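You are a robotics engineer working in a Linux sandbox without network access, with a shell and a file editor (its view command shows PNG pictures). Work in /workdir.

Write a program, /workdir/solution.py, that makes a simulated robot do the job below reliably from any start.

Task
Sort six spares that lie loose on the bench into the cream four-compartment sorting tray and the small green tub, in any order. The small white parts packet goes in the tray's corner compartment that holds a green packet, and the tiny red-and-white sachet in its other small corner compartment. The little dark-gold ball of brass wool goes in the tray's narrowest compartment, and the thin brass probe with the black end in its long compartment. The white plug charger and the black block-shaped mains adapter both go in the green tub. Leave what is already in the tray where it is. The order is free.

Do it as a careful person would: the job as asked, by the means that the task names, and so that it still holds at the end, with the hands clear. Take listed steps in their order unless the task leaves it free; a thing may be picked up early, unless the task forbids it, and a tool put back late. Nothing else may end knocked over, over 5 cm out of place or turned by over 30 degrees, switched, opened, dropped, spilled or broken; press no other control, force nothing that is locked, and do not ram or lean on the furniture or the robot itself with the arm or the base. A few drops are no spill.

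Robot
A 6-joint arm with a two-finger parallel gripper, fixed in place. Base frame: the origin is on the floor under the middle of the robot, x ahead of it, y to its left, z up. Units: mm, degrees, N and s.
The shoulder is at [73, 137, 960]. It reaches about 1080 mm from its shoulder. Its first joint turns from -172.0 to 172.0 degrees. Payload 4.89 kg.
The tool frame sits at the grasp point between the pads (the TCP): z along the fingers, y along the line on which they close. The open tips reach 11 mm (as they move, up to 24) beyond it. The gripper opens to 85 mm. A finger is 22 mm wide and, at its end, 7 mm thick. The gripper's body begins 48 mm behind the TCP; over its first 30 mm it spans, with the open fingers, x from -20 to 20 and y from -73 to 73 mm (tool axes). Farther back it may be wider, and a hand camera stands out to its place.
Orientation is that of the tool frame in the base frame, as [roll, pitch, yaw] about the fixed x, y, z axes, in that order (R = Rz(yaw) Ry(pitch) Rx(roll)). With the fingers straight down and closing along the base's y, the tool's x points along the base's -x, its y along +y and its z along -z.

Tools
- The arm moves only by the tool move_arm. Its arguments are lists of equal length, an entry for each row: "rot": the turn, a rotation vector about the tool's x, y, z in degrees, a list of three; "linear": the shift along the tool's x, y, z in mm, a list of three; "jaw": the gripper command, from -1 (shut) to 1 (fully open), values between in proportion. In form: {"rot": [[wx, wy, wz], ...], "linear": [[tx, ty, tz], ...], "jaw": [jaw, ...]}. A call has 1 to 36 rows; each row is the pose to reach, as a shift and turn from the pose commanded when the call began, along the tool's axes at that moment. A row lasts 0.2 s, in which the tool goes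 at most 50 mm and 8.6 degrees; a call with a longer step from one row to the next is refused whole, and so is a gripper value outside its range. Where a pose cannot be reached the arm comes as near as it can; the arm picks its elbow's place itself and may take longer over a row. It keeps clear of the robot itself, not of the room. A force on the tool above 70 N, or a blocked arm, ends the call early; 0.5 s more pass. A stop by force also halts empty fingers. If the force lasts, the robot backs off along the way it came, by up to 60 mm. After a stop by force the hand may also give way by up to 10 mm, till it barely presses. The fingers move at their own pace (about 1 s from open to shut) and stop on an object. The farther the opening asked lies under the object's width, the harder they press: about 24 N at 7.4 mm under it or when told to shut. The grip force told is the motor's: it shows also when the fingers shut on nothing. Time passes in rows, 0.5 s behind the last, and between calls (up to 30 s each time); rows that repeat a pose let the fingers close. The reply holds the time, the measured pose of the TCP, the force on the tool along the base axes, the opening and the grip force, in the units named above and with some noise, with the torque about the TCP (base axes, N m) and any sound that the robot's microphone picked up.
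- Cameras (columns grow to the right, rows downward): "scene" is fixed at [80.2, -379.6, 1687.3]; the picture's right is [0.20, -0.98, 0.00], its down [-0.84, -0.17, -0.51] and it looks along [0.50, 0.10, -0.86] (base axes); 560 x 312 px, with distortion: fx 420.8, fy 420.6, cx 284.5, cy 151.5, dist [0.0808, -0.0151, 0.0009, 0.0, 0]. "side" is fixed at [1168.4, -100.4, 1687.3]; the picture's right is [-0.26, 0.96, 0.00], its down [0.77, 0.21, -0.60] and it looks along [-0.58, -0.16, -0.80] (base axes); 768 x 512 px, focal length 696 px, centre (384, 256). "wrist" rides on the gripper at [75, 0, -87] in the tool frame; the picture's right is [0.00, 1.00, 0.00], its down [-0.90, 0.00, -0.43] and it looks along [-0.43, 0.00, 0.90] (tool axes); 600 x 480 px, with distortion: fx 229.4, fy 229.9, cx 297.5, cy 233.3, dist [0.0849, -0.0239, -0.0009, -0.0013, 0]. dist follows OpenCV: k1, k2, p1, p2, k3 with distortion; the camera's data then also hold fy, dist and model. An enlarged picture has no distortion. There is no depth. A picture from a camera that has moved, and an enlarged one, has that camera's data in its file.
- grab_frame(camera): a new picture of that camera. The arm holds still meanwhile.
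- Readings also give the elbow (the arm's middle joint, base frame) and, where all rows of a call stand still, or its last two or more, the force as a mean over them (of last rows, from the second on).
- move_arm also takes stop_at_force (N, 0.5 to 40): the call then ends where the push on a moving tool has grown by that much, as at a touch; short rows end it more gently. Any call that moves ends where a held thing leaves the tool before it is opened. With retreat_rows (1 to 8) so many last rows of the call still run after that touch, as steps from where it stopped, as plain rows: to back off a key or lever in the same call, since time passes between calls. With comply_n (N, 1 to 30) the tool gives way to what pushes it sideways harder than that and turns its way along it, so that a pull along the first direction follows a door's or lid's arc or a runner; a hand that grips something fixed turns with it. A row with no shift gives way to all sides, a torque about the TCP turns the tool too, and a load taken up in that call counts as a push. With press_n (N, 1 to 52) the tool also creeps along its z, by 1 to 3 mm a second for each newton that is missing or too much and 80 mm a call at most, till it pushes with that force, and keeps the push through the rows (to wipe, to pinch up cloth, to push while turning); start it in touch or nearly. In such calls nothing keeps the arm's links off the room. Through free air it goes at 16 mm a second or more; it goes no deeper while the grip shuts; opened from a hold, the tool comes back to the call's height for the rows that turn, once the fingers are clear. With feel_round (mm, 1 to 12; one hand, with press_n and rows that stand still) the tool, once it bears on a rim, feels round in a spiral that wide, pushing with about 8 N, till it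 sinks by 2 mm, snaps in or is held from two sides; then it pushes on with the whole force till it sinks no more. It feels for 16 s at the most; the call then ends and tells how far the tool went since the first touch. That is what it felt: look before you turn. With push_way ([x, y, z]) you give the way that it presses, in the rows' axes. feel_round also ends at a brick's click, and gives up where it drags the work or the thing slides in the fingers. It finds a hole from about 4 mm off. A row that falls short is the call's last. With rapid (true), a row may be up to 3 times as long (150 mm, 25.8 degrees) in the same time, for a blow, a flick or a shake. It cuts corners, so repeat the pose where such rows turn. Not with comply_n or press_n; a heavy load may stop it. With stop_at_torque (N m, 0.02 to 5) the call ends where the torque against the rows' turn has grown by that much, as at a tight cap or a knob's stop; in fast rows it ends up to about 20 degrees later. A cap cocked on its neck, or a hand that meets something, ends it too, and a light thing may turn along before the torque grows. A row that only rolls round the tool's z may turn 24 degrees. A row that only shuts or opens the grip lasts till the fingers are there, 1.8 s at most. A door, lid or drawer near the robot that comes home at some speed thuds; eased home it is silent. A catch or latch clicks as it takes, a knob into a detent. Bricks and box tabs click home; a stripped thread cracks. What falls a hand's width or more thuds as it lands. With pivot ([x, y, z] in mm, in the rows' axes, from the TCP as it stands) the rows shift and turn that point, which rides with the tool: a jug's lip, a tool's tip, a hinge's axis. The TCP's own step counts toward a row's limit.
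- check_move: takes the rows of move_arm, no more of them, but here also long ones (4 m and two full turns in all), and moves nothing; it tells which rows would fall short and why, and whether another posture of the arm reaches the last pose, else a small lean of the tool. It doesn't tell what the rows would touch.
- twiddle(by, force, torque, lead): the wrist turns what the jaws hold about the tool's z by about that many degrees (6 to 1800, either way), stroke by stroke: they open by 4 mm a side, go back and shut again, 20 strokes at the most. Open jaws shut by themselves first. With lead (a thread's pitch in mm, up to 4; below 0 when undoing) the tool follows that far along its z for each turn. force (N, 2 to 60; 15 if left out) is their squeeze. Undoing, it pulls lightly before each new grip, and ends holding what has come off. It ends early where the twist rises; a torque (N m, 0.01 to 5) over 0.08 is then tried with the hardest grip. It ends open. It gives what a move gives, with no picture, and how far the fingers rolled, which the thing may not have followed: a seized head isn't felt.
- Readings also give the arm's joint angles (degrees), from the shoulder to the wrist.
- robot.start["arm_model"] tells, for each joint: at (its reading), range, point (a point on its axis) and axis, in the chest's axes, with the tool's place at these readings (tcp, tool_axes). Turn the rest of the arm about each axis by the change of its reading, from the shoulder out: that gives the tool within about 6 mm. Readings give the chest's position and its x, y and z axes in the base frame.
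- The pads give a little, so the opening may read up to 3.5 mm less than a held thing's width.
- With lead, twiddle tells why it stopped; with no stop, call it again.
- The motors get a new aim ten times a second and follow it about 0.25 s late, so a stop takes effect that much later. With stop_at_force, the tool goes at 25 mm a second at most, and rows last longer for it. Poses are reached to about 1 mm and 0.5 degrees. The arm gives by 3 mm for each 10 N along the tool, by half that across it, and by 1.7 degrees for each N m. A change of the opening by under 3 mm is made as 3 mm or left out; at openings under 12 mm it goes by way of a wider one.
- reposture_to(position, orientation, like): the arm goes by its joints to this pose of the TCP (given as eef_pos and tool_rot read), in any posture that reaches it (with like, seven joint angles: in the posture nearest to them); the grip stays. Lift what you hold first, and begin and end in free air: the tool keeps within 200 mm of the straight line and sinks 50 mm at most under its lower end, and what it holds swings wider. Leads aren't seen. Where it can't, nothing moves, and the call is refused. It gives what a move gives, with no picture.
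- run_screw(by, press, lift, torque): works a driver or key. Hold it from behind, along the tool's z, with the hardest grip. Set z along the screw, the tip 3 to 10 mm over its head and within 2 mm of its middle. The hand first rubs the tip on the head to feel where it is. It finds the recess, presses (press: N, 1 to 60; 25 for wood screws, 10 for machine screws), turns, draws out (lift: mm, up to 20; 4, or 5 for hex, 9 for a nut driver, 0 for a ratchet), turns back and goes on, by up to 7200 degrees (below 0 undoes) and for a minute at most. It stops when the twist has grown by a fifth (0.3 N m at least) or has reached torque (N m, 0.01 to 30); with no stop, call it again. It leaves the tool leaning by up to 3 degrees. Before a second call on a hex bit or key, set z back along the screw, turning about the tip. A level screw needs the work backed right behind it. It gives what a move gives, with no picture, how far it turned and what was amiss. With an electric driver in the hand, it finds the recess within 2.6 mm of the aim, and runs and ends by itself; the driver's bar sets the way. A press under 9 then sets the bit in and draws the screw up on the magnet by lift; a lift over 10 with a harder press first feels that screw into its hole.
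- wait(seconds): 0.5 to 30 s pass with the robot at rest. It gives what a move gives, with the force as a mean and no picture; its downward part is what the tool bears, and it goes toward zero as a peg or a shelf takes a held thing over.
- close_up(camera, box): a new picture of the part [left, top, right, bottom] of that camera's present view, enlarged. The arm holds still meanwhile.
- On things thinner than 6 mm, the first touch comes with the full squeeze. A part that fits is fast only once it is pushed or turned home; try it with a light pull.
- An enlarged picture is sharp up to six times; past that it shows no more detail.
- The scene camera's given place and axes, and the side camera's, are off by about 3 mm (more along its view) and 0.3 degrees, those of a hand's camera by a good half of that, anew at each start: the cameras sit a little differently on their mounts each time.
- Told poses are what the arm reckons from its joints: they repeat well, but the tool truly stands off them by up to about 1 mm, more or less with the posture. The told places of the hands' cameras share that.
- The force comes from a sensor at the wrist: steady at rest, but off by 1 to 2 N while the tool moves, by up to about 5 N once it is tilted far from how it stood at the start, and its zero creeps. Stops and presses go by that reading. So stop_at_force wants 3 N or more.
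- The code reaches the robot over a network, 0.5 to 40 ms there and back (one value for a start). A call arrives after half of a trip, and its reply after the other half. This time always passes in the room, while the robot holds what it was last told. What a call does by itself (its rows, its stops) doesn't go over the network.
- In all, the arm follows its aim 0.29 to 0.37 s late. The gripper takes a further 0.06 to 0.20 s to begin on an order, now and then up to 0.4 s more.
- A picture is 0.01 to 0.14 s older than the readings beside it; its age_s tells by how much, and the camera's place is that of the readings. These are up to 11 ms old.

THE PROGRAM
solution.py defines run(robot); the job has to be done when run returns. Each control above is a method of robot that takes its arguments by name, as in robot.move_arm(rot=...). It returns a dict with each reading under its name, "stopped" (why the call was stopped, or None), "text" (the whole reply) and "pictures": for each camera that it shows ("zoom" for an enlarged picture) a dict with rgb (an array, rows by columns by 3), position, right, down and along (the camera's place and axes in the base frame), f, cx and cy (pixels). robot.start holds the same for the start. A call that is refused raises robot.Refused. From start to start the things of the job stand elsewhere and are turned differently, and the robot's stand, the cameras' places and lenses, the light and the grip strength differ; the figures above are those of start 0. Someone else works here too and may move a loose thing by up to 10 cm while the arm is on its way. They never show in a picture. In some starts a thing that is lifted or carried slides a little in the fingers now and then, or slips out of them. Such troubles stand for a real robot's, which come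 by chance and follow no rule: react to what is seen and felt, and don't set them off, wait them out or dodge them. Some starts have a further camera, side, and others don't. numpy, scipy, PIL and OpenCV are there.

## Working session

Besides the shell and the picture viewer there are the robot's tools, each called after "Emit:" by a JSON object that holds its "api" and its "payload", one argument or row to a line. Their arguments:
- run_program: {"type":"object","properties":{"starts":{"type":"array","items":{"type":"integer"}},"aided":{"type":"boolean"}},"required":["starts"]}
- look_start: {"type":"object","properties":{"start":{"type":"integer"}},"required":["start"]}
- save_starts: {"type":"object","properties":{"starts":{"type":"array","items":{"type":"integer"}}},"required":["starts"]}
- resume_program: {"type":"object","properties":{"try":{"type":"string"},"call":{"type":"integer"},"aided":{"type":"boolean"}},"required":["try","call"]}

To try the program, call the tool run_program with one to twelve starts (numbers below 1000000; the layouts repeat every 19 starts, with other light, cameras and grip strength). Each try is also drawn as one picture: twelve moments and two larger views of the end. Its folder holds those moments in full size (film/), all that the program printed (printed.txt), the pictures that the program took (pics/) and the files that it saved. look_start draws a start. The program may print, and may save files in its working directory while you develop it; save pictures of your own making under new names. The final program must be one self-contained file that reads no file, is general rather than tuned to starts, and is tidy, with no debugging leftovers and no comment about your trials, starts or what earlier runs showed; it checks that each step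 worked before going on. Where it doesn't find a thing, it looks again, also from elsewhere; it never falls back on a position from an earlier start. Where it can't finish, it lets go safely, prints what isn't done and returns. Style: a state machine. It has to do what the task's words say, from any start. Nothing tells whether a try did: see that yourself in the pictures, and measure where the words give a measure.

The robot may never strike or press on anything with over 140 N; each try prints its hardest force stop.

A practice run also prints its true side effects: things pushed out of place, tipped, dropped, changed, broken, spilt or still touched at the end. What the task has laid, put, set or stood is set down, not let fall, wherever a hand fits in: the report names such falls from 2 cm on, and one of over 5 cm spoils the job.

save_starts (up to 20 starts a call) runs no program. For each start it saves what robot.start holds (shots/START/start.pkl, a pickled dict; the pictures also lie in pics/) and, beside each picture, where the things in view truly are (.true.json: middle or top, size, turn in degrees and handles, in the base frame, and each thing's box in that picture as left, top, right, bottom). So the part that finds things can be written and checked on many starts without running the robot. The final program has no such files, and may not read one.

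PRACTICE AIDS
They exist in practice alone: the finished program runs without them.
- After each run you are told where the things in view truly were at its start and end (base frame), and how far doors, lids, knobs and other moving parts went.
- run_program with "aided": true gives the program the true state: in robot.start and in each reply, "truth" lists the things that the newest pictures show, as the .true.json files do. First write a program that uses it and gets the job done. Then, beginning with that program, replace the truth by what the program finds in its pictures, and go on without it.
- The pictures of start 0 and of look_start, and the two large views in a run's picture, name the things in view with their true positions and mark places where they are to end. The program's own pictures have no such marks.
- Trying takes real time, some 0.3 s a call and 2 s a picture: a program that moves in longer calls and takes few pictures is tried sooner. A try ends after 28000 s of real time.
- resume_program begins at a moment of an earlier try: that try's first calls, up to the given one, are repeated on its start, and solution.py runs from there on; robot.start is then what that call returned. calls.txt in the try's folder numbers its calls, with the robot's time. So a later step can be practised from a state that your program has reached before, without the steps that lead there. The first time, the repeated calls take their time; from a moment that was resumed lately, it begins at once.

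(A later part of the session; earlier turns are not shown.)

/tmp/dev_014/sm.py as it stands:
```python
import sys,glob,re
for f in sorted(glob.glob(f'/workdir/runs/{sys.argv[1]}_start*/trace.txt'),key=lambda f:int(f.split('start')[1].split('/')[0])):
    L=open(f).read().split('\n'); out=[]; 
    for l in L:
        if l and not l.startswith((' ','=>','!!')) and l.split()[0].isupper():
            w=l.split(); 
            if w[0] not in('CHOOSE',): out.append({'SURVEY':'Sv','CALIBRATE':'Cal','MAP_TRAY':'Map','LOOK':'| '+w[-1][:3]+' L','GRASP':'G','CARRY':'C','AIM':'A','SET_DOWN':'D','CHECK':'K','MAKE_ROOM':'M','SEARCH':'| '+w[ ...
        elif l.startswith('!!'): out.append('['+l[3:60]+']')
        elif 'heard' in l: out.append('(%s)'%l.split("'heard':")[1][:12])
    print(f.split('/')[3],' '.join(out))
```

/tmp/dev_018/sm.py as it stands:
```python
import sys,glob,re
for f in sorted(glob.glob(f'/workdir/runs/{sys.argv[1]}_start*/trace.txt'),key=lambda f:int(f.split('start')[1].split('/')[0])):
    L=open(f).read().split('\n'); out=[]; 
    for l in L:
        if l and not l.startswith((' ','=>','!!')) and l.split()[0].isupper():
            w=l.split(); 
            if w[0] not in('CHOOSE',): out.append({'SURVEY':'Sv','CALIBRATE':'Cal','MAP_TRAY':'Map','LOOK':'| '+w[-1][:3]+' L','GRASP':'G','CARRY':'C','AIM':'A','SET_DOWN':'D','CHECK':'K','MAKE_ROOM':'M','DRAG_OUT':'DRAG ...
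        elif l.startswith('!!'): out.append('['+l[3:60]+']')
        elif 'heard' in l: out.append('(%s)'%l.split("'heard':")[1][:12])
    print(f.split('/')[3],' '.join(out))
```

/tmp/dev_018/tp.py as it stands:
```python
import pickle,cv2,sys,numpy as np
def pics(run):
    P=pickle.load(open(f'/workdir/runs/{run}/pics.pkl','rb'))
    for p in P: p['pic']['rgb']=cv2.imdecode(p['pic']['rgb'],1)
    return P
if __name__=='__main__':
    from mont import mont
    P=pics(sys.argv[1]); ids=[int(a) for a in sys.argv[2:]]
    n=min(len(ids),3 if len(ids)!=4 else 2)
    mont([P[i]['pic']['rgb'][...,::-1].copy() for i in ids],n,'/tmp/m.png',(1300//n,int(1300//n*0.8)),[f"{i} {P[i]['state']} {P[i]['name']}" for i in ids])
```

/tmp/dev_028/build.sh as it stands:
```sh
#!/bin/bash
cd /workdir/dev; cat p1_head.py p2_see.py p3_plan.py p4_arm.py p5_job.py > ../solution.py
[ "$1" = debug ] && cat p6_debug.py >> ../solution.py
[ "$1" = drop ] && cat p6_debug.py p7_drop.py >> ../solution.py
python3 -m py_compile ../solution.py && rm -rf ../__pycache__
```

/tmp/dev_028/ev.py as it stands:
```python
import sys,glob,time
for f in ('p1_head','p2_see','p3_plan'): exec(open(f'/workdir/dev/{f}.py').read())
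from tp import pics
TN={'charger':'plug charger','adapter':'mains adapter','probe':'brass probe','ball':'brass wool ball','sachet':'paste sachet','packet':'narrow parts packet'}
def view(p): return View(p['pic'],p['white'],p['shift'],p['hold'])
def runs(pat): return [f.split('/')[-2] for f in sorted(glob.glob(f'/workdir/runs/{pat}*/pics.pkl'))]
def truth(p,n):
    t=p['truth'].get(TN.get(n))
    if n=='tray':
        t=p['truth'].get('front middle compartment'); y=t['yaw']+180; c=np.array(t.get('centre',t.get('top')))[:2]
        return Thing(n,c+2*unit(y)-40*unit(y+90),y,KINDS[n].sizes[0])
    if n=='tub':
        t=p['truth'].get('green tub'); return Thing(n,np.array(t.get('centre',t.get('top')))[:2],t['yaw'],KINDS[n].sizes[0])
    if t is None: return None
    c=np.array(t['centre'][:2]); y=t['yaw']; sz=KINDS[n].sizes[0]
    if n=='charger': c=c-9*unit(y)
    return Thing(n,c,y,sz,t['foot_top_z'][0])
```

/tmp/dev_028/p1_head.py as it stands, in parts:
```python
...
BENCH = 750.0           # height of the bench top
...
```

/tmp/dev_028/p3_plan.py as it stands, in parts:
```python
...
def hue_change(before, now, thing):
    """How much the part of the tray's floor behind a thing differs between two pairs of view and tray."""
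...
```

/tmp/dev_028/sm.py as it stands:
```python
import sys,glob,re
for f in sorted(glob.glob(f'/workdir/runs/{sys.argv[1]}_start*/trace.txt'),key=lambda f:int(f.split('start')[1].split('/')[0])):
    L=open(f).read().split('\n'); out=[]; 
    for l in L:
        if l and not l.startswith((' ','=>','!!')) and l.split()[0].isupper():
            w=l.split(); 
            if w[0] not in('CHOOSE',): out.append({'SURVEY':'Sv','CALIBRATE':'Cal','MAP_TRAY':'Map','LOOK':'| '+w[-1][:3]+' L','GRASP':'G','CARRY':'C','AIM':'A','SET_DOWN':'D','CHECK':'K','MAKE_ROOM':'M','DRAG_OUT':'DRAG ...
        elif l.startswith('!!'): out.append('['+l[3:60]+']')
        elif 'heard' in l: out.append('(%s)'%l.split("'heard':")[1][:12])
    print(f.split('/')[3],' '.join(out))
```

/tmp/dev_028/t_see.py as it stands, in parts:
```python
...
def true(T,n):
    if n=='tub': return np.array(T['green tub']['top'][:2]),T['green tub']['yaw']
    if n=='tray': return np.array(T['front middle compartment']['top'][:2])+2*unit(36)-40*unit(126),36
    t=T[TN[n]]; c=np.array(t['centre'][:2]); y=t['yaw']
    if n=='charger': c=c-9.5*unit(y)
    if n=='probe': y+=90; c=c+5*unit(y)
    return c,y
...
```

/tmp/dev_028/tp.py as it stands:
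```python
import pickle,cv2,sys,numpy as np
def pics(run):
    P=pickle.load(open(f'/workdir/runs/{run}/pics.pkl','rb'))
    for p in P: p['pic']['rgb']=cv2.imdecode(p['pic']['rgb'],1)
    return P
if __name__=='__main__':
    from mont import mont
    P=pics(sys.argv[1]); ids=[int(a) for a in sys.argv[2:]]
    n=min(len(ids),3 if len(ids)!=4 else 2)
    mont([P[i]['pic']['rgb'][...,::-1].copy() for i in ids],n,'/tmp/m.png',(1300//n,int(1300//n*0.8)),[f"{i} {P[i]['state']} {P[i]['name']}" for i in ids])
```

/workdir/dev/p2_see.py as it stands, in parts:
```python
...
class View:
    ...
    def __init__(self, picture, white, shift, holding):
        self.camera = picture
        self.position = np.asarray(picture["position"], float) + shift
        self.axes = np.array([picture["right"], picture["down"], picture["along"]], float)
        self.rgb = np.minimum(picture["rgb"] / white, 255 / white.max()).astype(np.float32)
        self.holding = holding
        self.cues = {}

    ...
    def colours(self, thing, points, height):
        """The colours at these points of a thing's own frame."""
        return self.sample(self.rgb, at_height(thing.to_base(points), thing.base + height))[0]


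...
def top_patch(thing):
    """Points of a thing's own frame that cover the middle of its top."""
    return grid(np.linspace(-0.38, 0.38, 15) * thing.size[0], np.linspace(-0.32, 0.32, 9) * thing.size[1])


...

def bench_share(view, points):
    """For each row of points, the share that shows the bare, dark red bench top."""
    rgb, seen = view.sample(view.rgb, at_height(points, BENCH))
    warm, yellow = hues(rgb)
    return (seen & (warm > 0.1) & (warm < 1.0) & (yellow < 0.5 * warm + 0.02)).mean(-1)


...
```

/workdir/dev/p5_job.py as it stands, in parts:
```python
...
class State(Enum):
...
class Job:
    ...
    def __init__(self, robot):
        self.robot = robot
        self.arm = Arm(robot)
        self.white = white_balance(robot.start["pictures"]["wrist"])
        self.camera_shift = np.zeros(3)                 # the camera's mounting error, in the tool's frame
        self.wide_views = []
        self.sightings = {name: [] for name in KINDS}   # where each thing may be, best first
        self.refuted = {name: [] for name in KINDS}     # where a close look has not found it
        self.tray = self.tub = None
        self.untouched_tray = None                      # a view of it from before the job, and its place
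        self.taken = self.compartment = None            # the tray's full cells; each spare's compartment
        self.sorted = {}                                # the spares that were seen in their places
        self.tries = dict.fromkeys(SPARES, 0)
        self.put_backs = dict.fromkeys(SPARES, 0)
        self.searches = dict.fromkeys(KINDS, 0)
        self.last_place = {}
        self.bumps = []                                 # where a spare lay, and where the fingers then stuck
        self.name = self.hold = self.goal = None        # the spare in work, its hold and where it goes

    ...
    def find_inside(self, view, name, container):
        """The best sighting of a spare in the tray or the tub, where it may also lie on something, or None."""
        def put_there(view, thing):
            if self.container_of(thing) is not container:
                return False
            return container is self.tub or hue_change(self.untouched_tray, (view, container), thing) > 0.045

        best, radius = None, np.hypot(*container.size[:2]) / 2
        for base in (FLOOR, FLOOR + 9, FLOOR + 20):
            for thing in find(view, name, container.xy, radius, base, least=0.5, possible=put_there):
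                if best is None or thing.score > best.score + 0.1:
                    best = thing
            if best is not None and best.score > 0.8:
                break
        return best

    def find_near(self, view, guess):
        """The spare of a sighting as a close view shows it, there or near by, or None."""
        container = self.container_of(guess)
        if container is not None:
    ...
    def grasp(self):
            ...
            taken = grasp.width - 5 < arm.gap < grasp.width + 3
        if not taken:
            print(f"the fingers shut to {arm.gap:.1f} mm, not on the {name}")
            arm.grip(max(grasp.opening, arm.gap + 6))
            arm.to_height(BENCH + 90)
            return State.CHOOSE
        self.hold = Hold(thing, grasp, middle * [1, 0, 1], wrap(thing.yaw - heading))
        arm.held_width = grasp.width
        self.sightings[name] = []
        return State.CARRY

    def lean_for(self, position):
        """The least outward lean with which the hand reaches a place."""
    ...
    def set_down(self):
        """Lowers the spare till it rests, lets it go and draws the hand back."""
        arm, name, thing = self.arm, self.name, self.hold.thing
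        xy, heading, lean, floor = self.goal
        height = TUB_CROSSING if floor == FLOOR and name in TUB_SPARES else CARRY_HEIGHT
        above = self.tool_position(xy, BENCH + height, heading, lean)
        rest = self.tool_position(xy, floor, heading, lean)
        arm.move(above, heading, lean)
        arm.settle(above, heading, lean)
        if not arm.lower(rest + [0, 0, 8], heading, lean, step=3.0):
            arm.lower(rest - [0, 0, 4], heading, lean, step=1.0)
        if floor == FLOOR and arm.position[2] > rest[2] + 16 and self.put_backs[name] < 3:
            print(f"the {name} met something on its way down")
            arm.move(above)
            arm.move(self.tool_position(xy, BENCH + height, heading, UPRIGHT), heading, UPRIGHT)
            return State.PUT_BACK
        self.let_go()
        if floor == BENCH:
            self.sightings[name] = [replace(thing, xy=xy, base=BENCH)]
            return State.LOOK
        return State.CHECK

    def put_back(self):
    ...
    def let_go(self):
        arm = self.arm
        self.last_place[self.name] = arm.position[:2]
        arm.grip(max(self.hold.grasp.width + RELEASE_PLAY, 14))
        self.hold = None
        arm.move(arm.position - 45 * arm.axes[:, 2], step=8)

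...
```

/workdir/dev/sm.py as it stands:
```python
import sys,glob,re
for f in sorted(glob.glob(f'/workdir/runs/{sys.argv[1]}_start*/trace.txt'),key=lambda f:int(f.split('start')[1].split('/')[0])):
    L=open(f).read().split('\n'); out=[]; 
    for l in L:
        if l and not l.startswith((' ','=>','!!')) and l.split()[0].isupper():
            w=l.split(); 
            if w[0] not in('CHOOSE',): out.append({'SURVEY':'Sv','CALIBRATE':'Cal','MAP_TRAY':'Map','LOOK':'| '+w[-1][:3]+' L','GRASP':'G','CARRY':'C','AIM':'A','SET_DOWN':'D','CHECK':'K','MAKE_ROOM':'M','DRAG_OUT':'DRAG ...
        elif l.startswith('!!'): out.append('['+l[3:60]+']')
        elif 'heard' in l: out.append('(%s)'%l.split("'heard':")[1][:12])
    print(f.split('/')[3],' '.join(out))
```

```bash
cd /workdir; python3 dev/sm.py 034 | cut -c1-900; for s in 125 1020; do grep -n "^=> .*tub(\|^CALIB\|^MAKE\|^MAP" runs/034_start$s/trace.txt | cut -c1-210 | head -12; done; awk '/CARRY adapter/{f=1} /CHECK charger/{f=0} f' runs/034_start1020/trace.txt | grep -v "check every" | cut -c1-170
```

```text
034_start125 Sv Cal Map | ada L G C A D K M K | cha L G C A D K | pac L G C A D K [the packet is not seen in its place] | pac SEARCH | sac L | sac SEARCH | sac L G C A D K | pro L G C A D K [the probe is not seen in its place] | pro SEARCH | bal L G C A D K | pac L | pac SEARCH | pac L | pac SEARCH | pro L | pro L | pro SEARCH | pro L | pro L | pro L | pro SEARCH | pro L | pac SEARCH | pac L | pac SEARCH | pac L | pac SEARCH | pac L | pro SEARCH | pro L | pro L | pro SEARCH | pro L | pro L | pro L | pro SEARCH | pro L FINAL_CHECK FINISH [not done: packet, probe]
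034_start1020 Sv Cal Map | ada L G C A D K M K | cha L G C A D K | pac L G C A D K [the packet is not seen in its place] | pac SEARCH | sac L G C A D K | pro L G C A D K | bal L G C A D K | pac L | pac SEARCH | pac L | pac L | pac SEARCH | pac L | pac L | pac SEARCH | pac SEARCH | pac L | pac L | pac L | pac L | pac SEARCH | pac L FINAL_CHECK FINISH [not done: packet]
034_start1047 Sv Cal Map | ada L G C A D K M K | cha L G C A D K | pac L G C A D K | sac L G C A D K | pro L G C A D K | bal L G C A D K FINAL_CHECK FINISH [all six spares are sorted]
23:=> tray(721.0,-461.2,y36,h25,b750,s0.85) tub(811.9,-36.4,y45,h40,b750,s0.73) adapter(492.7,-124.5,y55,h26,b750,s0.97) charger(540.7,-54.2,y337,h24,b750,s0.95) packet(397.1,-240.3,y173,h17,b750,s1.00) packet(
24:CALIBRATE None
53:=> [ 0.7  0.9 -2.8] tub(813.1,-35.7,y45,h40,b750,s0.98) [cpu 1.1]
54:MAP_TRAY None
97:=> adapter(819.5,-29.3,y135,h26,b752,s1.00) true [820.0, -30.0, 765.0] 135.0 t0; tub(812.6,-37.0,y45,h40,b750,s0.76) tray(720.6,-459.5,y36,h25,b750,s0.81) [cpu 1.2]
98:MAKE_ROOM adapter
115:=> adapter(832.7,-15.8,y135,h26,b752,s1.00) true [833.0, -17.0, 765.0] 135.0 t0; tub(812.4,-34.4,y45,h40,b750,s0.96) tray(720.6,-459.5,y36,h25,b750,s0.81) [cpu 0.8]
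147:=> charger(797.1,-45.7,y43,h24,b761,s0.91) true [805.0, -41.0, 773.0] 44.0 t20; tub(811.6,-36.9,y44,h40,b750,s0.78) tray(720.6,-459.5,y36,h25,b750,s0.81) [cpu 0.8]
182:=> None true [625.0, -453.0, 761.0] -54.0 t0; tub(811.6,-36.9,y44,h40,b750,s0.78) tray(720.8,-459.5,y36,h25,b750,s0.82) [cpu 1.7]
306:=> sachet(761.9,-413.3,y117,h5,b752,s0.72) true [762.0, -415.0, 757.0] 118.0 t0; tub(811.5,-34.3,y44,h40,b750,s0.96) tray(720.6,-459.7,y35,h25,b750,s0.81) [cpu 1.3]
343:=> None true [717.0, -528.0, 756.0] -85.0 t90; tub(811.5,-34.3,y44,h40,b750,s0.96) tray(720.6,-459.5,y36,h25,b750,s0.82) [cpu 3.5]
409:=> ball(678.9,-410.4,y-21,h21,b752,s1.00) true [680.0, -414.0, 763.0] 44.0 t0; tub(811.6,-36.8,y44,h40,b750,s0.81) tray(720.6,-459.5,y36,h25,b750,s0.82) [cpu 0.2]
22:=> tray(720.4,-461.8,y36,h25,b750,s0.76) tub(813.8,-37.2,y45,h40,b750,s0.87) adapter(735.8,114.9,y131,h26,b750,s0.98) charger(417.4,-270.8,y113,h24,b750,s1.00) packet(566.6,-129.8,y157,h17,b750,s1.00) sachet
23:CALIBRATE None
39:=> [-0.5  1.3 -2.1] tub(814.1,-35.1,y45,h40,b750,s1.00) [cpu 0.5]
40:MAP_TRAY None
77:=> adapter(820.4,-27.5,y135,h26,b752,s1.00) true [820.0, -28.0, 765.0] 135.0 t0; tub(813.9,-35.1,y45,h40,b750,s0.98) tray(722.3,-461.0,y36,h25,b750,s0.86) [cpu 0.1]
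78:MAKE_ROOM adapter
89:=> adapter(834.5,-13.5,y135,h26,b752,s1.00) true [833.0, -14.0, 765.0] 135.0 t0; tub(814.8,-34.5,y45,h40,b750,s0.98) tray(722.3,-461.0,y36,h25,b750,s0.86) [cpu 0.1]
122:=> charger(795.4,-56.9,y403,h24,b752,s0.88) true [801.0, -50.0, 774.0] 44.0 t20; tub(805.0,-43.7,y44,h40,b750,s0.98) tray(722.3,-461.0,y36,h25,b750,s0.86) [cpu 0.2]
157:=> None true [627.0, -454.0, 761.0] -54.0 t0; tub(805.0,-43.7,y44,h40,b750,s0.98) tray(722.3,-461.0,y36,h25,b750,s0.86) [cpu 0.6]
229:=> sachet(787.8,-404.5,y125,h5,b752,s0.90) true [785.0, -405.0, 757.0] -54.0 t0; tub(804.8,-43.9,y44,h40,b750,s0.96) tray(722.3,-461.2,y36,h25,b750,s0.89) [cpu 0.6]
262:=> probe(723.9,-530.8,y5,h8,b752,s0.99) true [717.0, -530.0, 756.0] -84.0 t90; tub(804.8,-43.9,y44,h40,b750,s0.96) tray(722.3,-461.6,y36,h25,b750,s0.87) [cpu 0.8]
293:=> ball(679.8,-416.3,y17,h21,b752,s1.00) true [679.0, -416.0, 763.0] -12.0 t0; tub(804.8,-43.9,y44,h40,b750,s0.96) tray(722.1,-461.2,y36,h25,b750,s0.87) [cpu 0.2]
CARRY adapter
  46 t69 mv4 [735.1, 117.4, 825.6] g34.8/34.7N F[-0.1, 0.0, -0.5] inhand [ 0.  0. 18.] tilt 0  
  47 t71 mv4 [778.8, 41.8, 825.8] g34.8/34.8N F[-0.2, 0.1, -0.5] inhand [ 0.  0. 18.] tilt 0  
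  48 t72 mv2 [779.2, 41.8, 840.3] g34.8/34.6N F[0.0, 0.2, -0.5] inhand [ 0.  0. 18.] tilt 0  
  49 t73 mv4 [820.1, -28.1, 840.3] g34.8/35.0N F[-0.3, 0.6, -0.5] inhand [ 0.  0. 18.] tilt 0  
=> [[820.5, -28.7], -45.1, [0.0, 0.0], 752.0] [cpu 0.0]
AIM adapter
  50 pic 15
=> mid [-0.2  0.  17.5] [cpu 0.0]
SET_DOWN adapter
  51 t74 mv2 [820.7, -28.7, 840.7] g34.8/34.7N F[0.5, 0.1, -0.5] inhand [ 1. -0. 18.] tilt 0  
  52 t78 mv18G [820.6, -29.0, 790.8] g34.8/34.5N F[0.0, -0.3, -0.2] inhand [ 1.  0. 18.] tilt 1  
  53 t81 mv14G [820.3, -28.5, 782.7] g34.8/34.4N F[-0.2, -0.2, 0.1] inhand [ 1.  0. 18.] tilt 0 stopped in row 12: the force on the tool changed by as much as was asked; 
  54 t83 mv3 [820.4, -28.6, 782.7] g38.9/0.1N F[-0.1, 0.1, 0.3] inhand [ 1.  0. 18.] tilt 0  
  55 t85 mv7 [820.4, -29.1, 827.6] g38.9/0.1N F[0.0, -0.3, 0.3]  
CHECK adapter
  57 t86 mv2 [820.2, -29.1, 840.0] g38.9/0.1N F[0.0, -0.1, 0.0]  
  58 t88 mv3 [852.7, -73.9, 865.3] g85.3/0.1N F[-0.1, 0.3, 0.1]  
  59 pic 16
=> adapter(820.4,-27.5,y135,h26,b752,s1.00) true [820.0, -28.0, 765.0] 135.0 t0; tub(813.9,-35.1,y45,h40,b750,s0.98) tray(722.3,-461.0,y36,h25,b750,s0.86) [cpu 0.1]
MAKE_ROOM adapter
  60 t90 mv3 [795.3, -52.0, 825.1] g0.0/27.3N F[0.5, -0.2, 0.0]  
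  61 t91 mv3 [795.3, -51.9, 825.1] g0.0/26.3N F[0.4, -0.2, 0.3]  
  62 t94 mv14G [795.1, -53.0, 779.5] g0.0/26.7N F[0.1, -0.5, 0.4]  
  63 t99 mv18G [812.6, -35.3, 779.7] g0.0/26.5N F[-0.1, -0.4, 0.1]  
  64 t100 mv2 [809.5, -38.5, 779.9] g0.0/27.1N F[0.0, -0.2, 0.1]  
  65 t102 mv6 [810.0, -38.7, 840.0] g0.0/27.2N F[-0.5, 0.2, 0.2]  
CHECK adapter
  67 t103 mv3 [852.2, -73.7, 864.4] g84.4/0.1N F[-0.2, 0.0, 0.4]  
  68 pic 17
=> adapter(834.5,-13.5,y135,h26,b752,s1.00) true [833.0, -14.0, 765.0] 135.0 t0; tub(814.8,-34.5,y45,h40,b750,s0.98) tray(722.3,-461.0,y36,h25,b750,s0.86) [cpu 0.1]
CHOOSE adapter
LOOK charger
  69 t107 mv14 [432.6, -306.6, 840.9] g84.7/0.0N F[-0.1, 0.5, 0.2]  
  70 pic 18
=> ['charger(418.6,-269.4,y114,h24,b750,s0.98)'] true [414.0, -261.0, 762.0] 114.0 [cpu 0.7]
GRASP charger
  71 t108 mv3 [419.1, -269.6, 825.0] g51.9/0.0N F[-0.4, -0.2, 0.1]  
  72 t112 mv13G [418.6, -269.1, 786.0] g51.9/0.0N F[-0.1, 0.1, 0.4]  
  73 t114 mv6G [418.7, -269.3, 780.5] g51.9/0.0N F[0.1, 0.1, 0.5]  
  74 t116 mv3 [418.7, -269.3, 780.6] g36.0/35.6N F[0.1, 0.0, 0.6]  
=> along 0 open 52 cross False cost 0.0 mid [-0.1 -0.  18.5] [cpu 0.0]
CARRY charger
  75 t117 mv4 [418.8, -269.1, 825.4] g36.0/35.8N F[0.4, 0.1, -0.7] inhand [10.  0. 18.] tilt 0  
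  76 t120 mv13 [713.5, -99.3, 825.5] g36.0/36.3N F[-0.8, 0.2, -0.2] inhand [10.  0. 18.] tilt 0  
  77 t121 mv2 [713.4, -99.2, 841.0] g36.0/35.9N F[0.1, 0.1, -0.8] inhand [10.  0. 18.] tilt 0  
  78 t123 mv5 [802.8, -46.7, 840.5] g36.0/35.4N F[0.0, -0.1, -0.7] inhand [10.  0. 19.] tilt 0  
=> [[802.3, -47.0], -135.0, [17.0, 17.0], 752.0] [cpu 0.0]
AIM charger
  79 pic 19
=> mid [-0.1 -0.  18.5] [cpu 0.1]
SET_DOWN charger
  80 t125 mv5 [796.4, -52.7, 846.0] g36.0/36.0N F[-0.5, 0.0, -1.3] inhand [10. -0. 19.] tilt 24  
  81 t126 mv2 [797.2, -51.9, 844.7] g36.0/35.7N F[-0.7, -0.1, -1.2] inhand [10. -0. 18.] tilt 24  
  82 t130 mv18G [797.3, -52.5, 794.1] g36.0/35.6N F[-0.7, -0.7, -1.1] inhand [10.  0. 19.] tilt 24  
  83 t133 mv13G [797.5, -52.1, 787.7] g36.0/36.0N F[-0.5, -0.5, -1.1] inhand [10. -0. 18.] tilt 24 stopped in row 11: the force on the tool changed by as much as was aske
  84 t135 mv3 [797.5, -52.0, 787.5] g40.3/0.0N F[-0.5, -0.3, -1.2] inhand [ 9.  1. 20.] tilt 20  
  85 t137 mv7 [784.6, -65.4, 828.9] g41.2/0.0N F[-0.4, -0.4, -1.1]  
```

```bash
cd /workdir; for s in 125 1020; do awk '/CHECK packet/{f=1} /SEARCH packet/{f=0} f' runs/034_start$s/trace.txt | grep "pic " | head -3;  awk '/CHECK probe/{f=1} /CHOOSE/{f=0} f' runs/034_start$s/trace.txt | grep "pic " | head -3; awk '/AIM packet/{f=1} /SET_DOWN/{f=0} f' runs/034_start$s/trace.txt | grep "pic " | head -3; done; cat dev/sh.py
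```

```text
  133 pic 31
  136 pic 32
  260 pic 64
  263 pic 65
  764 pic 235
  124 pic 30
  108 pic 23
  111 pic 24
  427 pic 119
  189 pic 42
  99 pic 22
import sys,cv2
from tp import pics
from mont import mont
ims=[];lab=[];C={}
for a in sys.argv[1:]:
    r,i=a.split(':'); r=r[:3]+'_start'+r[3:]
    if r not in C: C[r]=pics(r)
    p=C[r][int(i)]; ims.append(p['pic']['rgb'][...,::-1].copy()); lab.append(f"{a} {p['state']} {p['name']}")
n=min(len(ims),3 if len(ims)!=4 else 2); mont(ims,n,'/tmp/m.png',(1400//n,int(1400//n*.8)),lab)
```

```bash
cd /workdir/dev; python3 sh.py 034125:30 034125:31 034125:64 0341020:22 0341020:23 0341020:42
```

```text
(no output)
```

View /tmp/m.png

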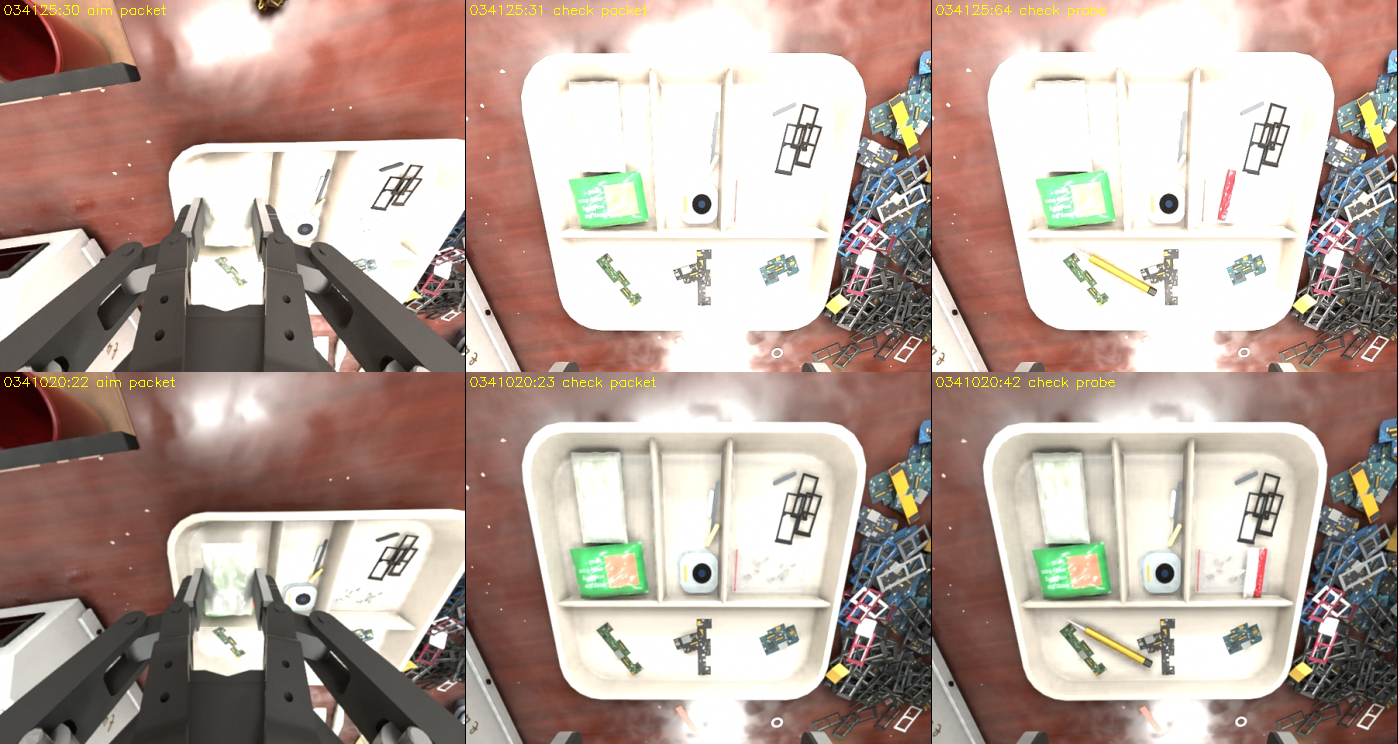

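```bash
cd /workdir/dev; python3 - <<'E'
s=open('p2_see.py').read()
s=s.replace('''        self.rgb = np.minimum(picture["rgb"] / white, 255 / white.max()).astype(np.float32)
''','''        self.brightest = 255 / white.max()
        self.rgb = np.minimum(picture["rgb"] / white, self.brightest).astype(np.float32)
''')
s=s.replace('''def bench_share(view, points):
''','''def burnt_out(view, thing):
    """Whether the picture is mostly pure white at a thing's place, so that a white thing cannot show."""
    return np.median(view.colours(thing, top_patch(thing), thing.size[2]).min(-1)) > 0.95 * view.brightest


def bench_share(view, points):
''')
open('p2_see.py','w').write(s)
s=open('p5_job.py').read()
s=s.replace('''        self.sorted = {}                                # the spares that were seen in their places
''','''        self.laid = {}                                  # where a spare was let go in the tray
        self.sorted = {}                                # the spares that were seen in their places
''')
s=s.replace('''        """The best sighting of a spare in the tray or the tub, where it may also lie on something, or None."""
''','''        """The best sighting of a spare in the tray or the tub, where it may also lie on something, or None.

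        If glare hides its outline, the place where it was let go counts, unless that is seen to be bare.
        """
''')
s=s.replace('''            if best is not None and best.score > 0.8:
                break
        return best
''','''            if best is not None and best.score > 0.8:
                break
        laid = self.laid.get(name) if container is self.tray else None
        if best is None and laid is not None and (put_there(view, laid) or burnt_out(view, laid)):
            return laid
        return best
''')
s=s.replace('''        self.sightings[name] = []
        return State.CARRY
''','''        self.sightings[name] = []
        self.laid.pop(name, None)
        return State.CARRY
''')
s=s.replace('''        self.let_go()
        if floor == BENCH:
            self.sightings[name] = [replace(thing, xy=xy, base=BENCH)]
            return State.LOOK
        return State.CHECK
''','''        laid = replace(thing, xy=xy, yaw=heading + self.hold.turn, base=floor)
        self.let_go()
        if floor == BENCH:
            self.sightings[name] = [laid]
            return State.LOOK
        self.laid[name] = laid
        return State.CHECK
''').replace("# where a spare was let go in the tray","# where each spare was let go")
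open('p5_job.py','w').write(s)
E
./build.sh debug; cat > t_burn.py <<'E'
from ev import *
for r in runs('034')+runs('024')+runs('017'):
    P=pics(r); m=[p for p in P if p['state']=='map_tray'][-1]; row=[]
    for n in ('packet','sachet','probe','ball'):
        p=[p for p in P if p['state']=='check' and p['name']==n][-1]; v=view(p); t=truth(p,n); tr=truth(p,'tray')
        row.append('%s %.3f %d'%(n,hue_change((view(m),tr),(v,tr),t),burnt_out(v,t)))
    print(r,row)
E
python3 t_burn.py
```

```text
034_start1020 ['packet 0.010 1', 'sachet 0.050 1', 'probe 0.185 0', 'ball 0.469 0']
034_start1047 ['packet 0.108 0', 'sachet 0.370 0', 'probe 0.145 0', 'ball 0.492 0']
034_start125 ['packet 0.002 1', 'sachet 0.351 1', 'probe 0.163 1', 'ball 0.431 0']
024_start119 ['packet 0.095 1', 'sachet 0.293 1', 'probe 0.149 0', 'ball 0.415 0']
024_start123 ['packet 0.085 1', 'sachet 0.404 0', 'probe 0.136 0', 'ball 0.401 0']
024_start67 ['packet 0.102 0', 'sachet 0.356 0', 'probe 0.144 0', 'ball 0.387 0']
024_start68 ['packet 0.101 0', 'sachet 0.522 0', 'probe 0.151 0', 'ball 0.407 0']
024_start69 ['packet 0.106 0', 'sachet 0.241 0', 'probe 0.193 0', 'ball 0.408 0']
024_start70 ['packet 0.105 0', 'sachet 0.320 0', 'probe 0.155 0', 'ball 0.428 0']
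017_start57 ['packet 0.108 0', 'sachet 0.463 0', 'probe 0.147 0', 'ball 0.430 0']
017_start58 ['packet 0.107 0', 'sachet 0.410 0', 'probe 0.141 0', 'ball 0.432 0']
017_start59 ['packet 0.098 1', 'sachet 0.219 1', 'probe 0.149 0', 'ball 0.393 0']
017_start60 ['packet 0.107 0', 'sachet 0.169 1', 'probe 0.155 0', 'ball 0.375 0']
017_start61 ['packet 0.097 0', 'sachet 0.134 1', 'probe 0.135 0', 'ball 0.394 0']
017_start62 ['packet 0.112 0', 'sachet 0.353 0', 'probe 0.151 0', 'ball 0.455 0']
017_start63 ['packet 0.114 0', 'sachet 0.228 1', 'probe 0.152 0', 'ball 0.406 0']
017_start64 ['packet 0.108 0', 'sachet 0.421 0', 'probe 0.197 0', 'ball 0.399 0']
017_start65 ['packet 0.104 0', 'sachet 0.179 0', 'probe 0.200 0', 'ball 0.423 0']
017_start66 ['packet 0.100 0', 'sachet 0.459 0', 'probe 0.194 0', 'ball 0.395 0']
```

Emit:
{"api": "run_program", "payload": {
  "starts": [125,1020,1033,1017],
  "aided": true
}}

```text
start 125: the program ran to its end; ended at 353 s after 209 calls; force stops 0; side effects: none; picture: runs/035_start125/film.png
truly, at the start (base frame, mm): plug charger middle [550.0, -56.0, 762.0], turned -21.0 degrees; green tub top [813.0, -35.0, 752.0], turned -135.0 degrees; mains adapter middle [493.0, -125.0, 763.0], turned -124.0 degrees; brass wool ball middle [571.0, -330.0, 760.0], turned -22.0 degrees; front middle compartment top [696.0, -429.0, 752.0], turned -144.0 degrees; brass probe middle [690.0, -138.0, 754.0], turned -135.0 degrees; long back compartment top [755.0, -507.0, 752.0], turned -144.0 degrees; paste sachet middle [740.0, -134.0, 752.0], turned 180.0 degrees; front left compartment top [753.0, -388.0, 752.0], turned -144.0 degrees; narrow parts packet middle [397.0, -240.0, 759.0], turned -7.0 degrees; front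 right compartment top [640.0, -470.0, 752.0], turned -144.0 degrees; antenna strip middle [703.0, -407.0, 753.0], turned -60.0 degrees
truly, at the end (base frame, mm): plug charger middle [807.0, -39.0, 774.0], turned 45.0 degrees; green tub top [813.0, -35.0, 752.0], turned -135.0 degrees; mains adapter middle [834.0, -16.0, 765.0], turned 135.0 degrees; brass wool ball middle [680.0, -414.0, 763.0], turned 44.0 degrees; front middle compartment top [696.0, -429.0, 752.0], turned -144.0 degrees; brass probe middle [717.0, -530.0, 756.0], turned -85.0 degrees; long back compartment top [755.0, -507.0, 752.0], turned -144.0 degrees; paste sachet middle [762.0, -414.0, 757.0], turned 118.0 degrees; front left compartment top [753.0, -388.0, 752.0], turned -144.0 degrees; narrow parts packet middle [625.0, -454.0, 761.0], turned -55.0 degrees; front right compartment top [640.0, -470.0, 752.0], turned -144.0 degrees; charging board middle [751.0, -508.0, 755.0], turned -125.0 degrees; sorting tray middle [721.0, -461.0, 762.0], turned -144.0 degrees; charging board middle [765.0, -503.0, 753.0], turned -52.0 degrees; camera cover middle [720.0, -452.0, 755.0], turned -53.0 degrees; camera cover middle [717.0, -451.0, 753.0], turned -46.0 degrees
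truly, parts that move: middle storage box front latch turns from 0 (shut) to 80 (open) degrees: 0 at the start, 0 to 0 on the way, 0 at the end; top storage box front latch turns from 0 (shut) to 80 (open) degrees: 0 at the start, 0 to 0 on the way, 0 at the end; bottom storage box front latch turns from 0 (shut) to 80 (open) degrees: 0 at the start, 0 to 0 on the way, 0 at the end; temperature up key slides from 0 (shut) to 2 (open) mm: -0 at the start, -0 to -0 on the way, -0 at the end; temperature down key slides from 0 (shut) to 2 (open) mm: -0 at the start, -0 to -0 on the way, -0 at the end; separator power switch turns from -12 (shut) to 12 (open) degrees: -12 at the start, -12 to -12 on the way, -12 at the end; top storage box lid turns from 0 (shut) to 170 (open) degrees: -0 at the start, -0 to -0 on the way, -0 at the end; middle storage box lid turns from 0 (shut) to 170 (open) degrees: -0 at the start, -0 to -0 on the way, -0 at the end
all six spares are sorted

start 1020: the program ran to its end; ended at 332 s after 210 calls; force stops 0; side effects: none; picture: runs/035_start1020/film.png
truly, at the start (base frame, mm): plug charger middle [414.0, -261.0, 762.0], turned 114.0 degrees; green tub top [813.0, -35.0, 752.0], turned -135.0 degrees; mains adapter middle [735.0, 117.0, 763.0], turned 131.0 degrees; brass wool ball middle [511.0, -325.0, 760.0], turned -77.0 degrees; front middle compartment top [696.0, -429.0, 752.0], turned -144.0 degrees; brass probe middle [690.0, -138.0, 754.0], turned -135.0 degrees; long back compartment top [755.0, -507.0, 752.0], turned -144.0 degrees; paste sachet middle [477.0, -146.0, 752.0], turned -117.0 degrees; front left compartment top [753.0, -388.0, 752.0], turned -144.0 degrees; narrow parts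 packet middle [567.0, -129.0, 759.0], turned -22.0 degrees; front right compartment top [640.0, -470.0, 752.0], turned -144.0 degrees; good parts tub middle [813.0, -35.0, 770.0], turned -135.0 degrees
truly, at the end (base frame, mm): plug charger middle [809.0, -41.0, 773.0], turned 45.0 degrees; green tub top [814.0, -35.0, 752.0], turned -135.0 degrees; mains adapter middle [834.0, -15.0, 765.0], turned 136.0 degrees; brass wool ball middle [679.0, -416.0, 763.0], turned -11.0 degrees; front middle compartment top [696.0, -429.0, 752.0], turned -144.0 degrees; brass probe middle [718.0, -529.0, 756.0], turned -84.0 degrees; long back compartment top [755.0, -507.0, 752.0], turned -144.0 degrees; paste sachet middle [785.0, -404.0, 757.0], turned -54.0 degrees; front left compartment top [753.0, -388.0, 752.0], turned -144.0 degrees; narrow parts packet middle [627.0, -454.0, 761.0], turned -54.0 degrees; front right compartment top [640.0, -470.0, 752.0], turned -144.0 degrees; charging board middle [751.0, -508.0, 755.0], turned -125.0 degrees; sorting tray middle [722.0, -461.0, 762.0], turned -144.0 degrees; charging board middle [765.0, -503.0, 753.0], turned -52.0 degrees; camera cover middle [720.0, -452.0, 755.0], turned -53.0 degrees; camera cover middle [717.0, -451.0, 753.0], turned -46.0 degrees
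truly, parts that move: front carton flap turns from 0 (shut) to 190 (open) degrees: 172 at the start, 172 to 172 on the way, 172 at the end; carton lid turns from 0 (shut) to 200 (open) degrees: 187.2 at the start, 187.2 to 187.2 on the way, 187.2 at the end; middle storage box front latch turns from 0 (shut) to 80 (open) degrees: 0 at the start, 0 to 0 on the way, 0 at the end; bottom storage box front latch turns from 0 (shut) to 80 (open) degrees: 0 at the start, 0 to 0 on the way, 0 at the end; separator power switch turns from -12 (shut) to 12 (open) degrees: -12 at the start, -12 to -12 on the way, -12 at the end; top storage box front latch turns from 0 (shut) to 80 (open) degrees: 0 at the start, 0 to 0 on the way, 0 at the end
the fingers shut to 0.0 mm, not on the adapter; all six spares are sorted

start 1033: the program ran to its end; ended at 271 s after 168 calls; force stops 0; side effects: none; picture: runs/035_start1033/film.png
truly, at the start (base frame, mm): plug charger middle [661.0, -254.0, 762.0], turned -127.0 degrees; green tub top [813.0, -35.0, 752.0], turned -135.0 degrees; mains adapter middle [656.0, -7.0, 763.0], turned -87.0 degrees; brass wool ball middle [490.0, -165.0, 760.0], turned 10.0 degrees; front middle compartment top [696.0, -429.0, 752.0], turned -144.0 degrees; brass probe middle [690.0, -138.0, 754.0], turned -135.0 degrees; long back compartment top [755.0, -507.0, 752.0], turned -144.0 degrees; paste sachet middle [740.0, -95.0, 752.0], turned -171.0 degrees; front left compartment top [753.0, -388.0, 752.0], turned -144.0 degrees; narrow parts packet middle [564.0, -105.0, 759.0], turned 95.0 degrees; front right compartment top [640.0, -470.0, 752.0], turned -144.0 degrees; good parts tub middle [813.0, -35.0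, 770.0], turned -135.0 degrees
truly, at the end (base frame, mm): plug charger middle [807.0, -43.0, 773.0], turned 46.0 degrees; green tub top [813.0, -36.0, 752.0], turned -135.0 degrees; mains adapter middle [833.0, -15.0, 765.0], turned -44.0 degrees; brass wool ball middle [676.0, -414.0, 763.0], turned 61.0 degrees; front middle compartment top [696.0, -429.0, 752.0], turned -144.0 degrees; brass probe middle [718.0, -529.0, 756.0], turned -84.0 degrees; long back compartment top [755.0, -507.0, 752.0], turned -144.0 degrees; paste sachet middle [724.0, -375.0, 756.0], turned -151.0 degrees; front left compartment top [753.0, -388.0, 752.0], turned -144.0 degrees; narrow parts packet middle [630.0, -449.0, 761.0], turned 126.0 degrees; front right compartment top [640.0, -470.0, 752.0], turned -144.0 degrees; charging board middle [751.0, -508.0, 755.0], turned -125.0 degrees; sorting tray middle [721.0, -461.0, 762.0], turned -144.0 degrees; charging board middle [765.0, -503.0, 753.0], turned -52.0 degrees; camera cover middle [720.0, -452.0, 755.0], turned -53.0 degrees; camera cover middle [717.0, -451.0, 753.0], turned -46.0 degrees
truly, parts that move: front carton flap turns from 0 (shut) to 190 (open) degrees: 172 at the start, 172 to 172 on the way, 172 at the end; carton lid turns from 0 (shut) to 200 (open) degrees: 187.2 at the start, 187.2 to 187.2 on the way, 187.2 at the end
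all six spares are sorted

start 1017: the program ran to its end; ended at 300 s after 180 calls; force stops 0; side effects: none; picture: runs/035_start1017/film.png
truly, at the start (base frame, mm): plug charger middle [643.0, -170.0, 762.0], turned -76.0 degrees; green tub top [813.0, -35.0, 752.0], turned -135.0 degrees; mains adapter middle [754.0, 113.0, 763.0], turned 162.0 degrees; brass wool ball middle [509.0, -382.0, 760.0], turned -97.0 degrees; front middle compartment top [696.0, -429.0, 752.0], turned -144.0 degrees; brass probe middle [690.0, -138.0, 754.0], turned -135.0 degrees; long back compartment top [755.0, -507.0, 752.0], turned -144.0 degrees; paste sachet middle [402.0, -252.0, 752.0], turned -77.0 degrees; front left compartment top [753.0, -388.0, 752.0], turned -144.0 degrees; narrow parts packet middle [699.0, -235.0, 759.0], turned 9.0 degrees; front right compartment top [640.0, -470.0, 752.0], turned -144.0 degrees; temperature up key middle [481.0, -628.0, 802.0], slid to -0.0 (shut 0.0, open 2.0); temperature down key middle [481.0, -628.0, 786.0], slid to -0.0 (shut 0.0, open 2.0); middle storage box front latch middle [565.0, -696.0, 906.0], turned to 0.0 degrees (shut 0.0, open 80.0)
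truly, at the end (base frame, mm): plug charger middle [806.0, -40.0, 773.0], turned 45.0 degrees; green tub top [812.0, -35.0, 752.0], turned -136.0 degrees; mains adapter middle [833.0, -15.0, 765.0], turned 134.0 degrees; brass wool ball middle [676.0, -413.0, 763.0], turned -30.0 degrees; front middle compartment top [696.0, -429.0, 752.0], turned -144.0 degrees; brass probe middle [718.0, -529.0, 756.0], turned -84.0 degrees; long back compartment top [755.0, -507.0, 752.0], turned -144.0 degrees; paste sachet middle [730.0, -385.0, 755.0], turned 44.0 degrees; front left compartment top [753.0, -388.0, 752.0], turned -144.0 degrees; narrow parts packet middle [627.0, -454.0, 761.0], turned -54.0 degrees; front right compartment top [640.0, -470.0, 752.0], turned -144.0 degrees; charging board middle [751.0, -508.0, 755.0], turned -125.0 degrees; sorting tray middle [721.0, -461.0, 762.0], turned -144.0 degrees; charging board middle [765.0, -503.0, 753.0], turned -52.0 degrees; camera cover middle [720.0, -452.0, 755.0], turned -53.0 degrees; camera cover middle [717.0, -451.0, 753.0], turned -46.0 degrees
truly, parts that move: temperature up key slides from 0 (shut) to 2 (open) mm: -0 at the start, -0 to -0 on the way, -0 at the end; temperature down key slides from 0 (shut) to 2 (open) mm: -0 at the start, -0 to -0 on the way, -0 at the end; middle storage box front latch turns from 0 (shut) to 80 (open) degrees: 0 at the start, 0 to 0 on the way, 0 at the end; top storage box front latch turns from 0 (shut) to 80 (open) degrees: 0 at the start, 0 to 0 on the way, 0 at the end; bottom storage box front latch turns from 0 (shut) to 80 (open) degrees: 0 at the start, 0 to 0 on the way, 0 at the end; middle storage box lid turns from 0 (shut) to 170 (open) degrees: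 -0 at the start, -0 to -0 on the way, -0 at the end; top storage box back latch turns from 0 (shut) to 80 (open) degrees: 0 at the start, 0 to 0 on the way, 0 at the end; separator power switch turns from -12 (shut) to 12 (open) degrees: -12 at the start, -12 to -12 on the way, -12 at the end
all six spares are sorted
```

```bash
cd /workdir; python3 - <<'E'
import glob,cv2,json,pickle,numpy as np
rows=[]
for d in glob.glob('/workdir/shots/*')+glob.glob('/workdir/runs/*_start*'):
    f=d+'/pics/000_wrist.png'
    im=cv2.imread(f)
    if im is None or im.shape[:2]!=(480,600): continue
    s=int(d.split('/')[-1].split('start')[-1]); im=im[...,::-1].astype(np.float32)
    body=im[430:470,250:350]; m=body.reshape(-1,3).mean(0)
    g=body[...,1]; noise=(g-cv2.GaussianBlur(g,(0,0),2)).std()/m[1]*38
    G=np.log(im[250:400,60:540,1]+8); a=np.abs(cv2.Sobel(G,-1,1,0)); b=np.abs(cv2.Sobel(cv2.GaussianBlur(G,(0,0),2),-1,1,0))
    sharp=np.percentile(a,99.5)/np.percentile(b,99.5)
    j=json.load(open(f[:-3]+'json'))
    rows.append((s,np.log(m[0]/m[1]),np.log(m[1]/m[2]),noise,sharp,j['f'],j['position'][2], 'runs' in d))
tried={r[0] for r in rows if r[-1]}
R={r[0]:r for r in rows}; L=list(R.values())
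for k,n in enumerate(['warm','yellow','noise','sharp','f','camz'],1):
    L.sort(key=lambda r:r[k]); fmt=lambda r:'%d%s:%.2f'%(r[0],'*' if r[0] in tried else '',r[k])
    print(n,[fmt(r) for r in L[:5]],'med %.2f'%L[len(L)//2][k],[fmt(r) for r in L[-5:]])
Z=set();XY=set()
for f in glob.glob('/workdir/shots/*/pics/000_scene.true.json'):
    T=json.load(open(f)); T=T if isinstance(T,list) else T.get('things',T)
    for t in T:
        if t['name']=='green tub': p=t.get('top',t.get('centre')); Z.add(round(p[2])); XY.add((round(p[0]/5)*5,round(p[1]/5)*5))
print(Z,XY)
E
```

```text
warm ['1030:-0.19', '63*:-0.04', '1023:-0.03', '1092:-0.02', '1009:-0.02'] med 0.05 ['1057:0.12', '38*:0.12', '1011:0.12', '33*:0.13', '1055:0.19']
yellow ['1030:-0.03', '134*:-0.01', '1014:-0.01', '1009:0.00', '1095:0.01'] med 0.08 ['38*:0.14', '121*:0.14', '1011:0.14', '1057:0.16', '1055:0.18']
noise ['1020*:0.54', '11*:0.55', '1079:0.57', '2*:0.60', '46*:0.60'] med 1.24 ['17*:2.60', '70*:2.61', '113*:2.71', '1065:2.85', '1094:3.05']
sharp ['134*:1.71', '42*:1.76', '1026:1.77', '1059:1.77', '22*:1.78'] med 2.23 ['1009:2.83', '1080:2.88', '114*:2.99', '1073:3.24', '1037:3.25']
f ['134*:229.40', '42*:229.40', '1026:229.40', '1059:229.40', '22*:229.40'] med 229.40 ['1009:229.40', '1080:229.40', '114*:229.40', '1073:229.40', '1037:229.40']
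camz ['1046:1089.50', '1075:1089.70', '1024:1089.80', '113*:1089.90', '20*:1090.40'] med 1141.80 ['63*:1195.40', '1017*:1195.60', '112*:1196.00', '3*:1196.70', '49*:1198.00']
{752} {(815, -105), (850, -70), (780, -70), (850, 0), (780, 0), (815, -35), (740, -35), (815, 35), (885, -35)}[ WARN:0@5.171] global loadsave.cpp:275 findDecoder imread_('/workdir/runs/021_start123/pics/000_wrist.png'): can't open/read file: check file path/integrity
[ WARN:0@6.109] global loadsave.cpp:275 findDecoder imread_('/workdir/runs/025_start123/pics/000_wrist.png'): can't open/read file: check file path/integrity
[ WARN:0@6.235] global loadsave.cpp:275 findDecoder imread_('/workdir/runs/026_start123/pics/000_wrist.png'): can't open/read file: check file path/integrity
[ WARN:0@6.408] global loadsave.cpp:275 findDecoder imread_('/workdir/runs/011_start1/pics/000_wrist.png'): can't open/read file: check file path/integrity
[ WARN:0@6.494] global loadsave.cpp:275 findDecoder imread_('/workdir/runs/023_start55/pics/000_wrist.png'): can't open/read file: check file path/integrity
[ WARN:0@8.893] global loadsave.cpp:275 findDecoder imread_('/workdir/runs/022_start123/pics/000_wrist.png'): can't open/read file: check file path/integrity
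```

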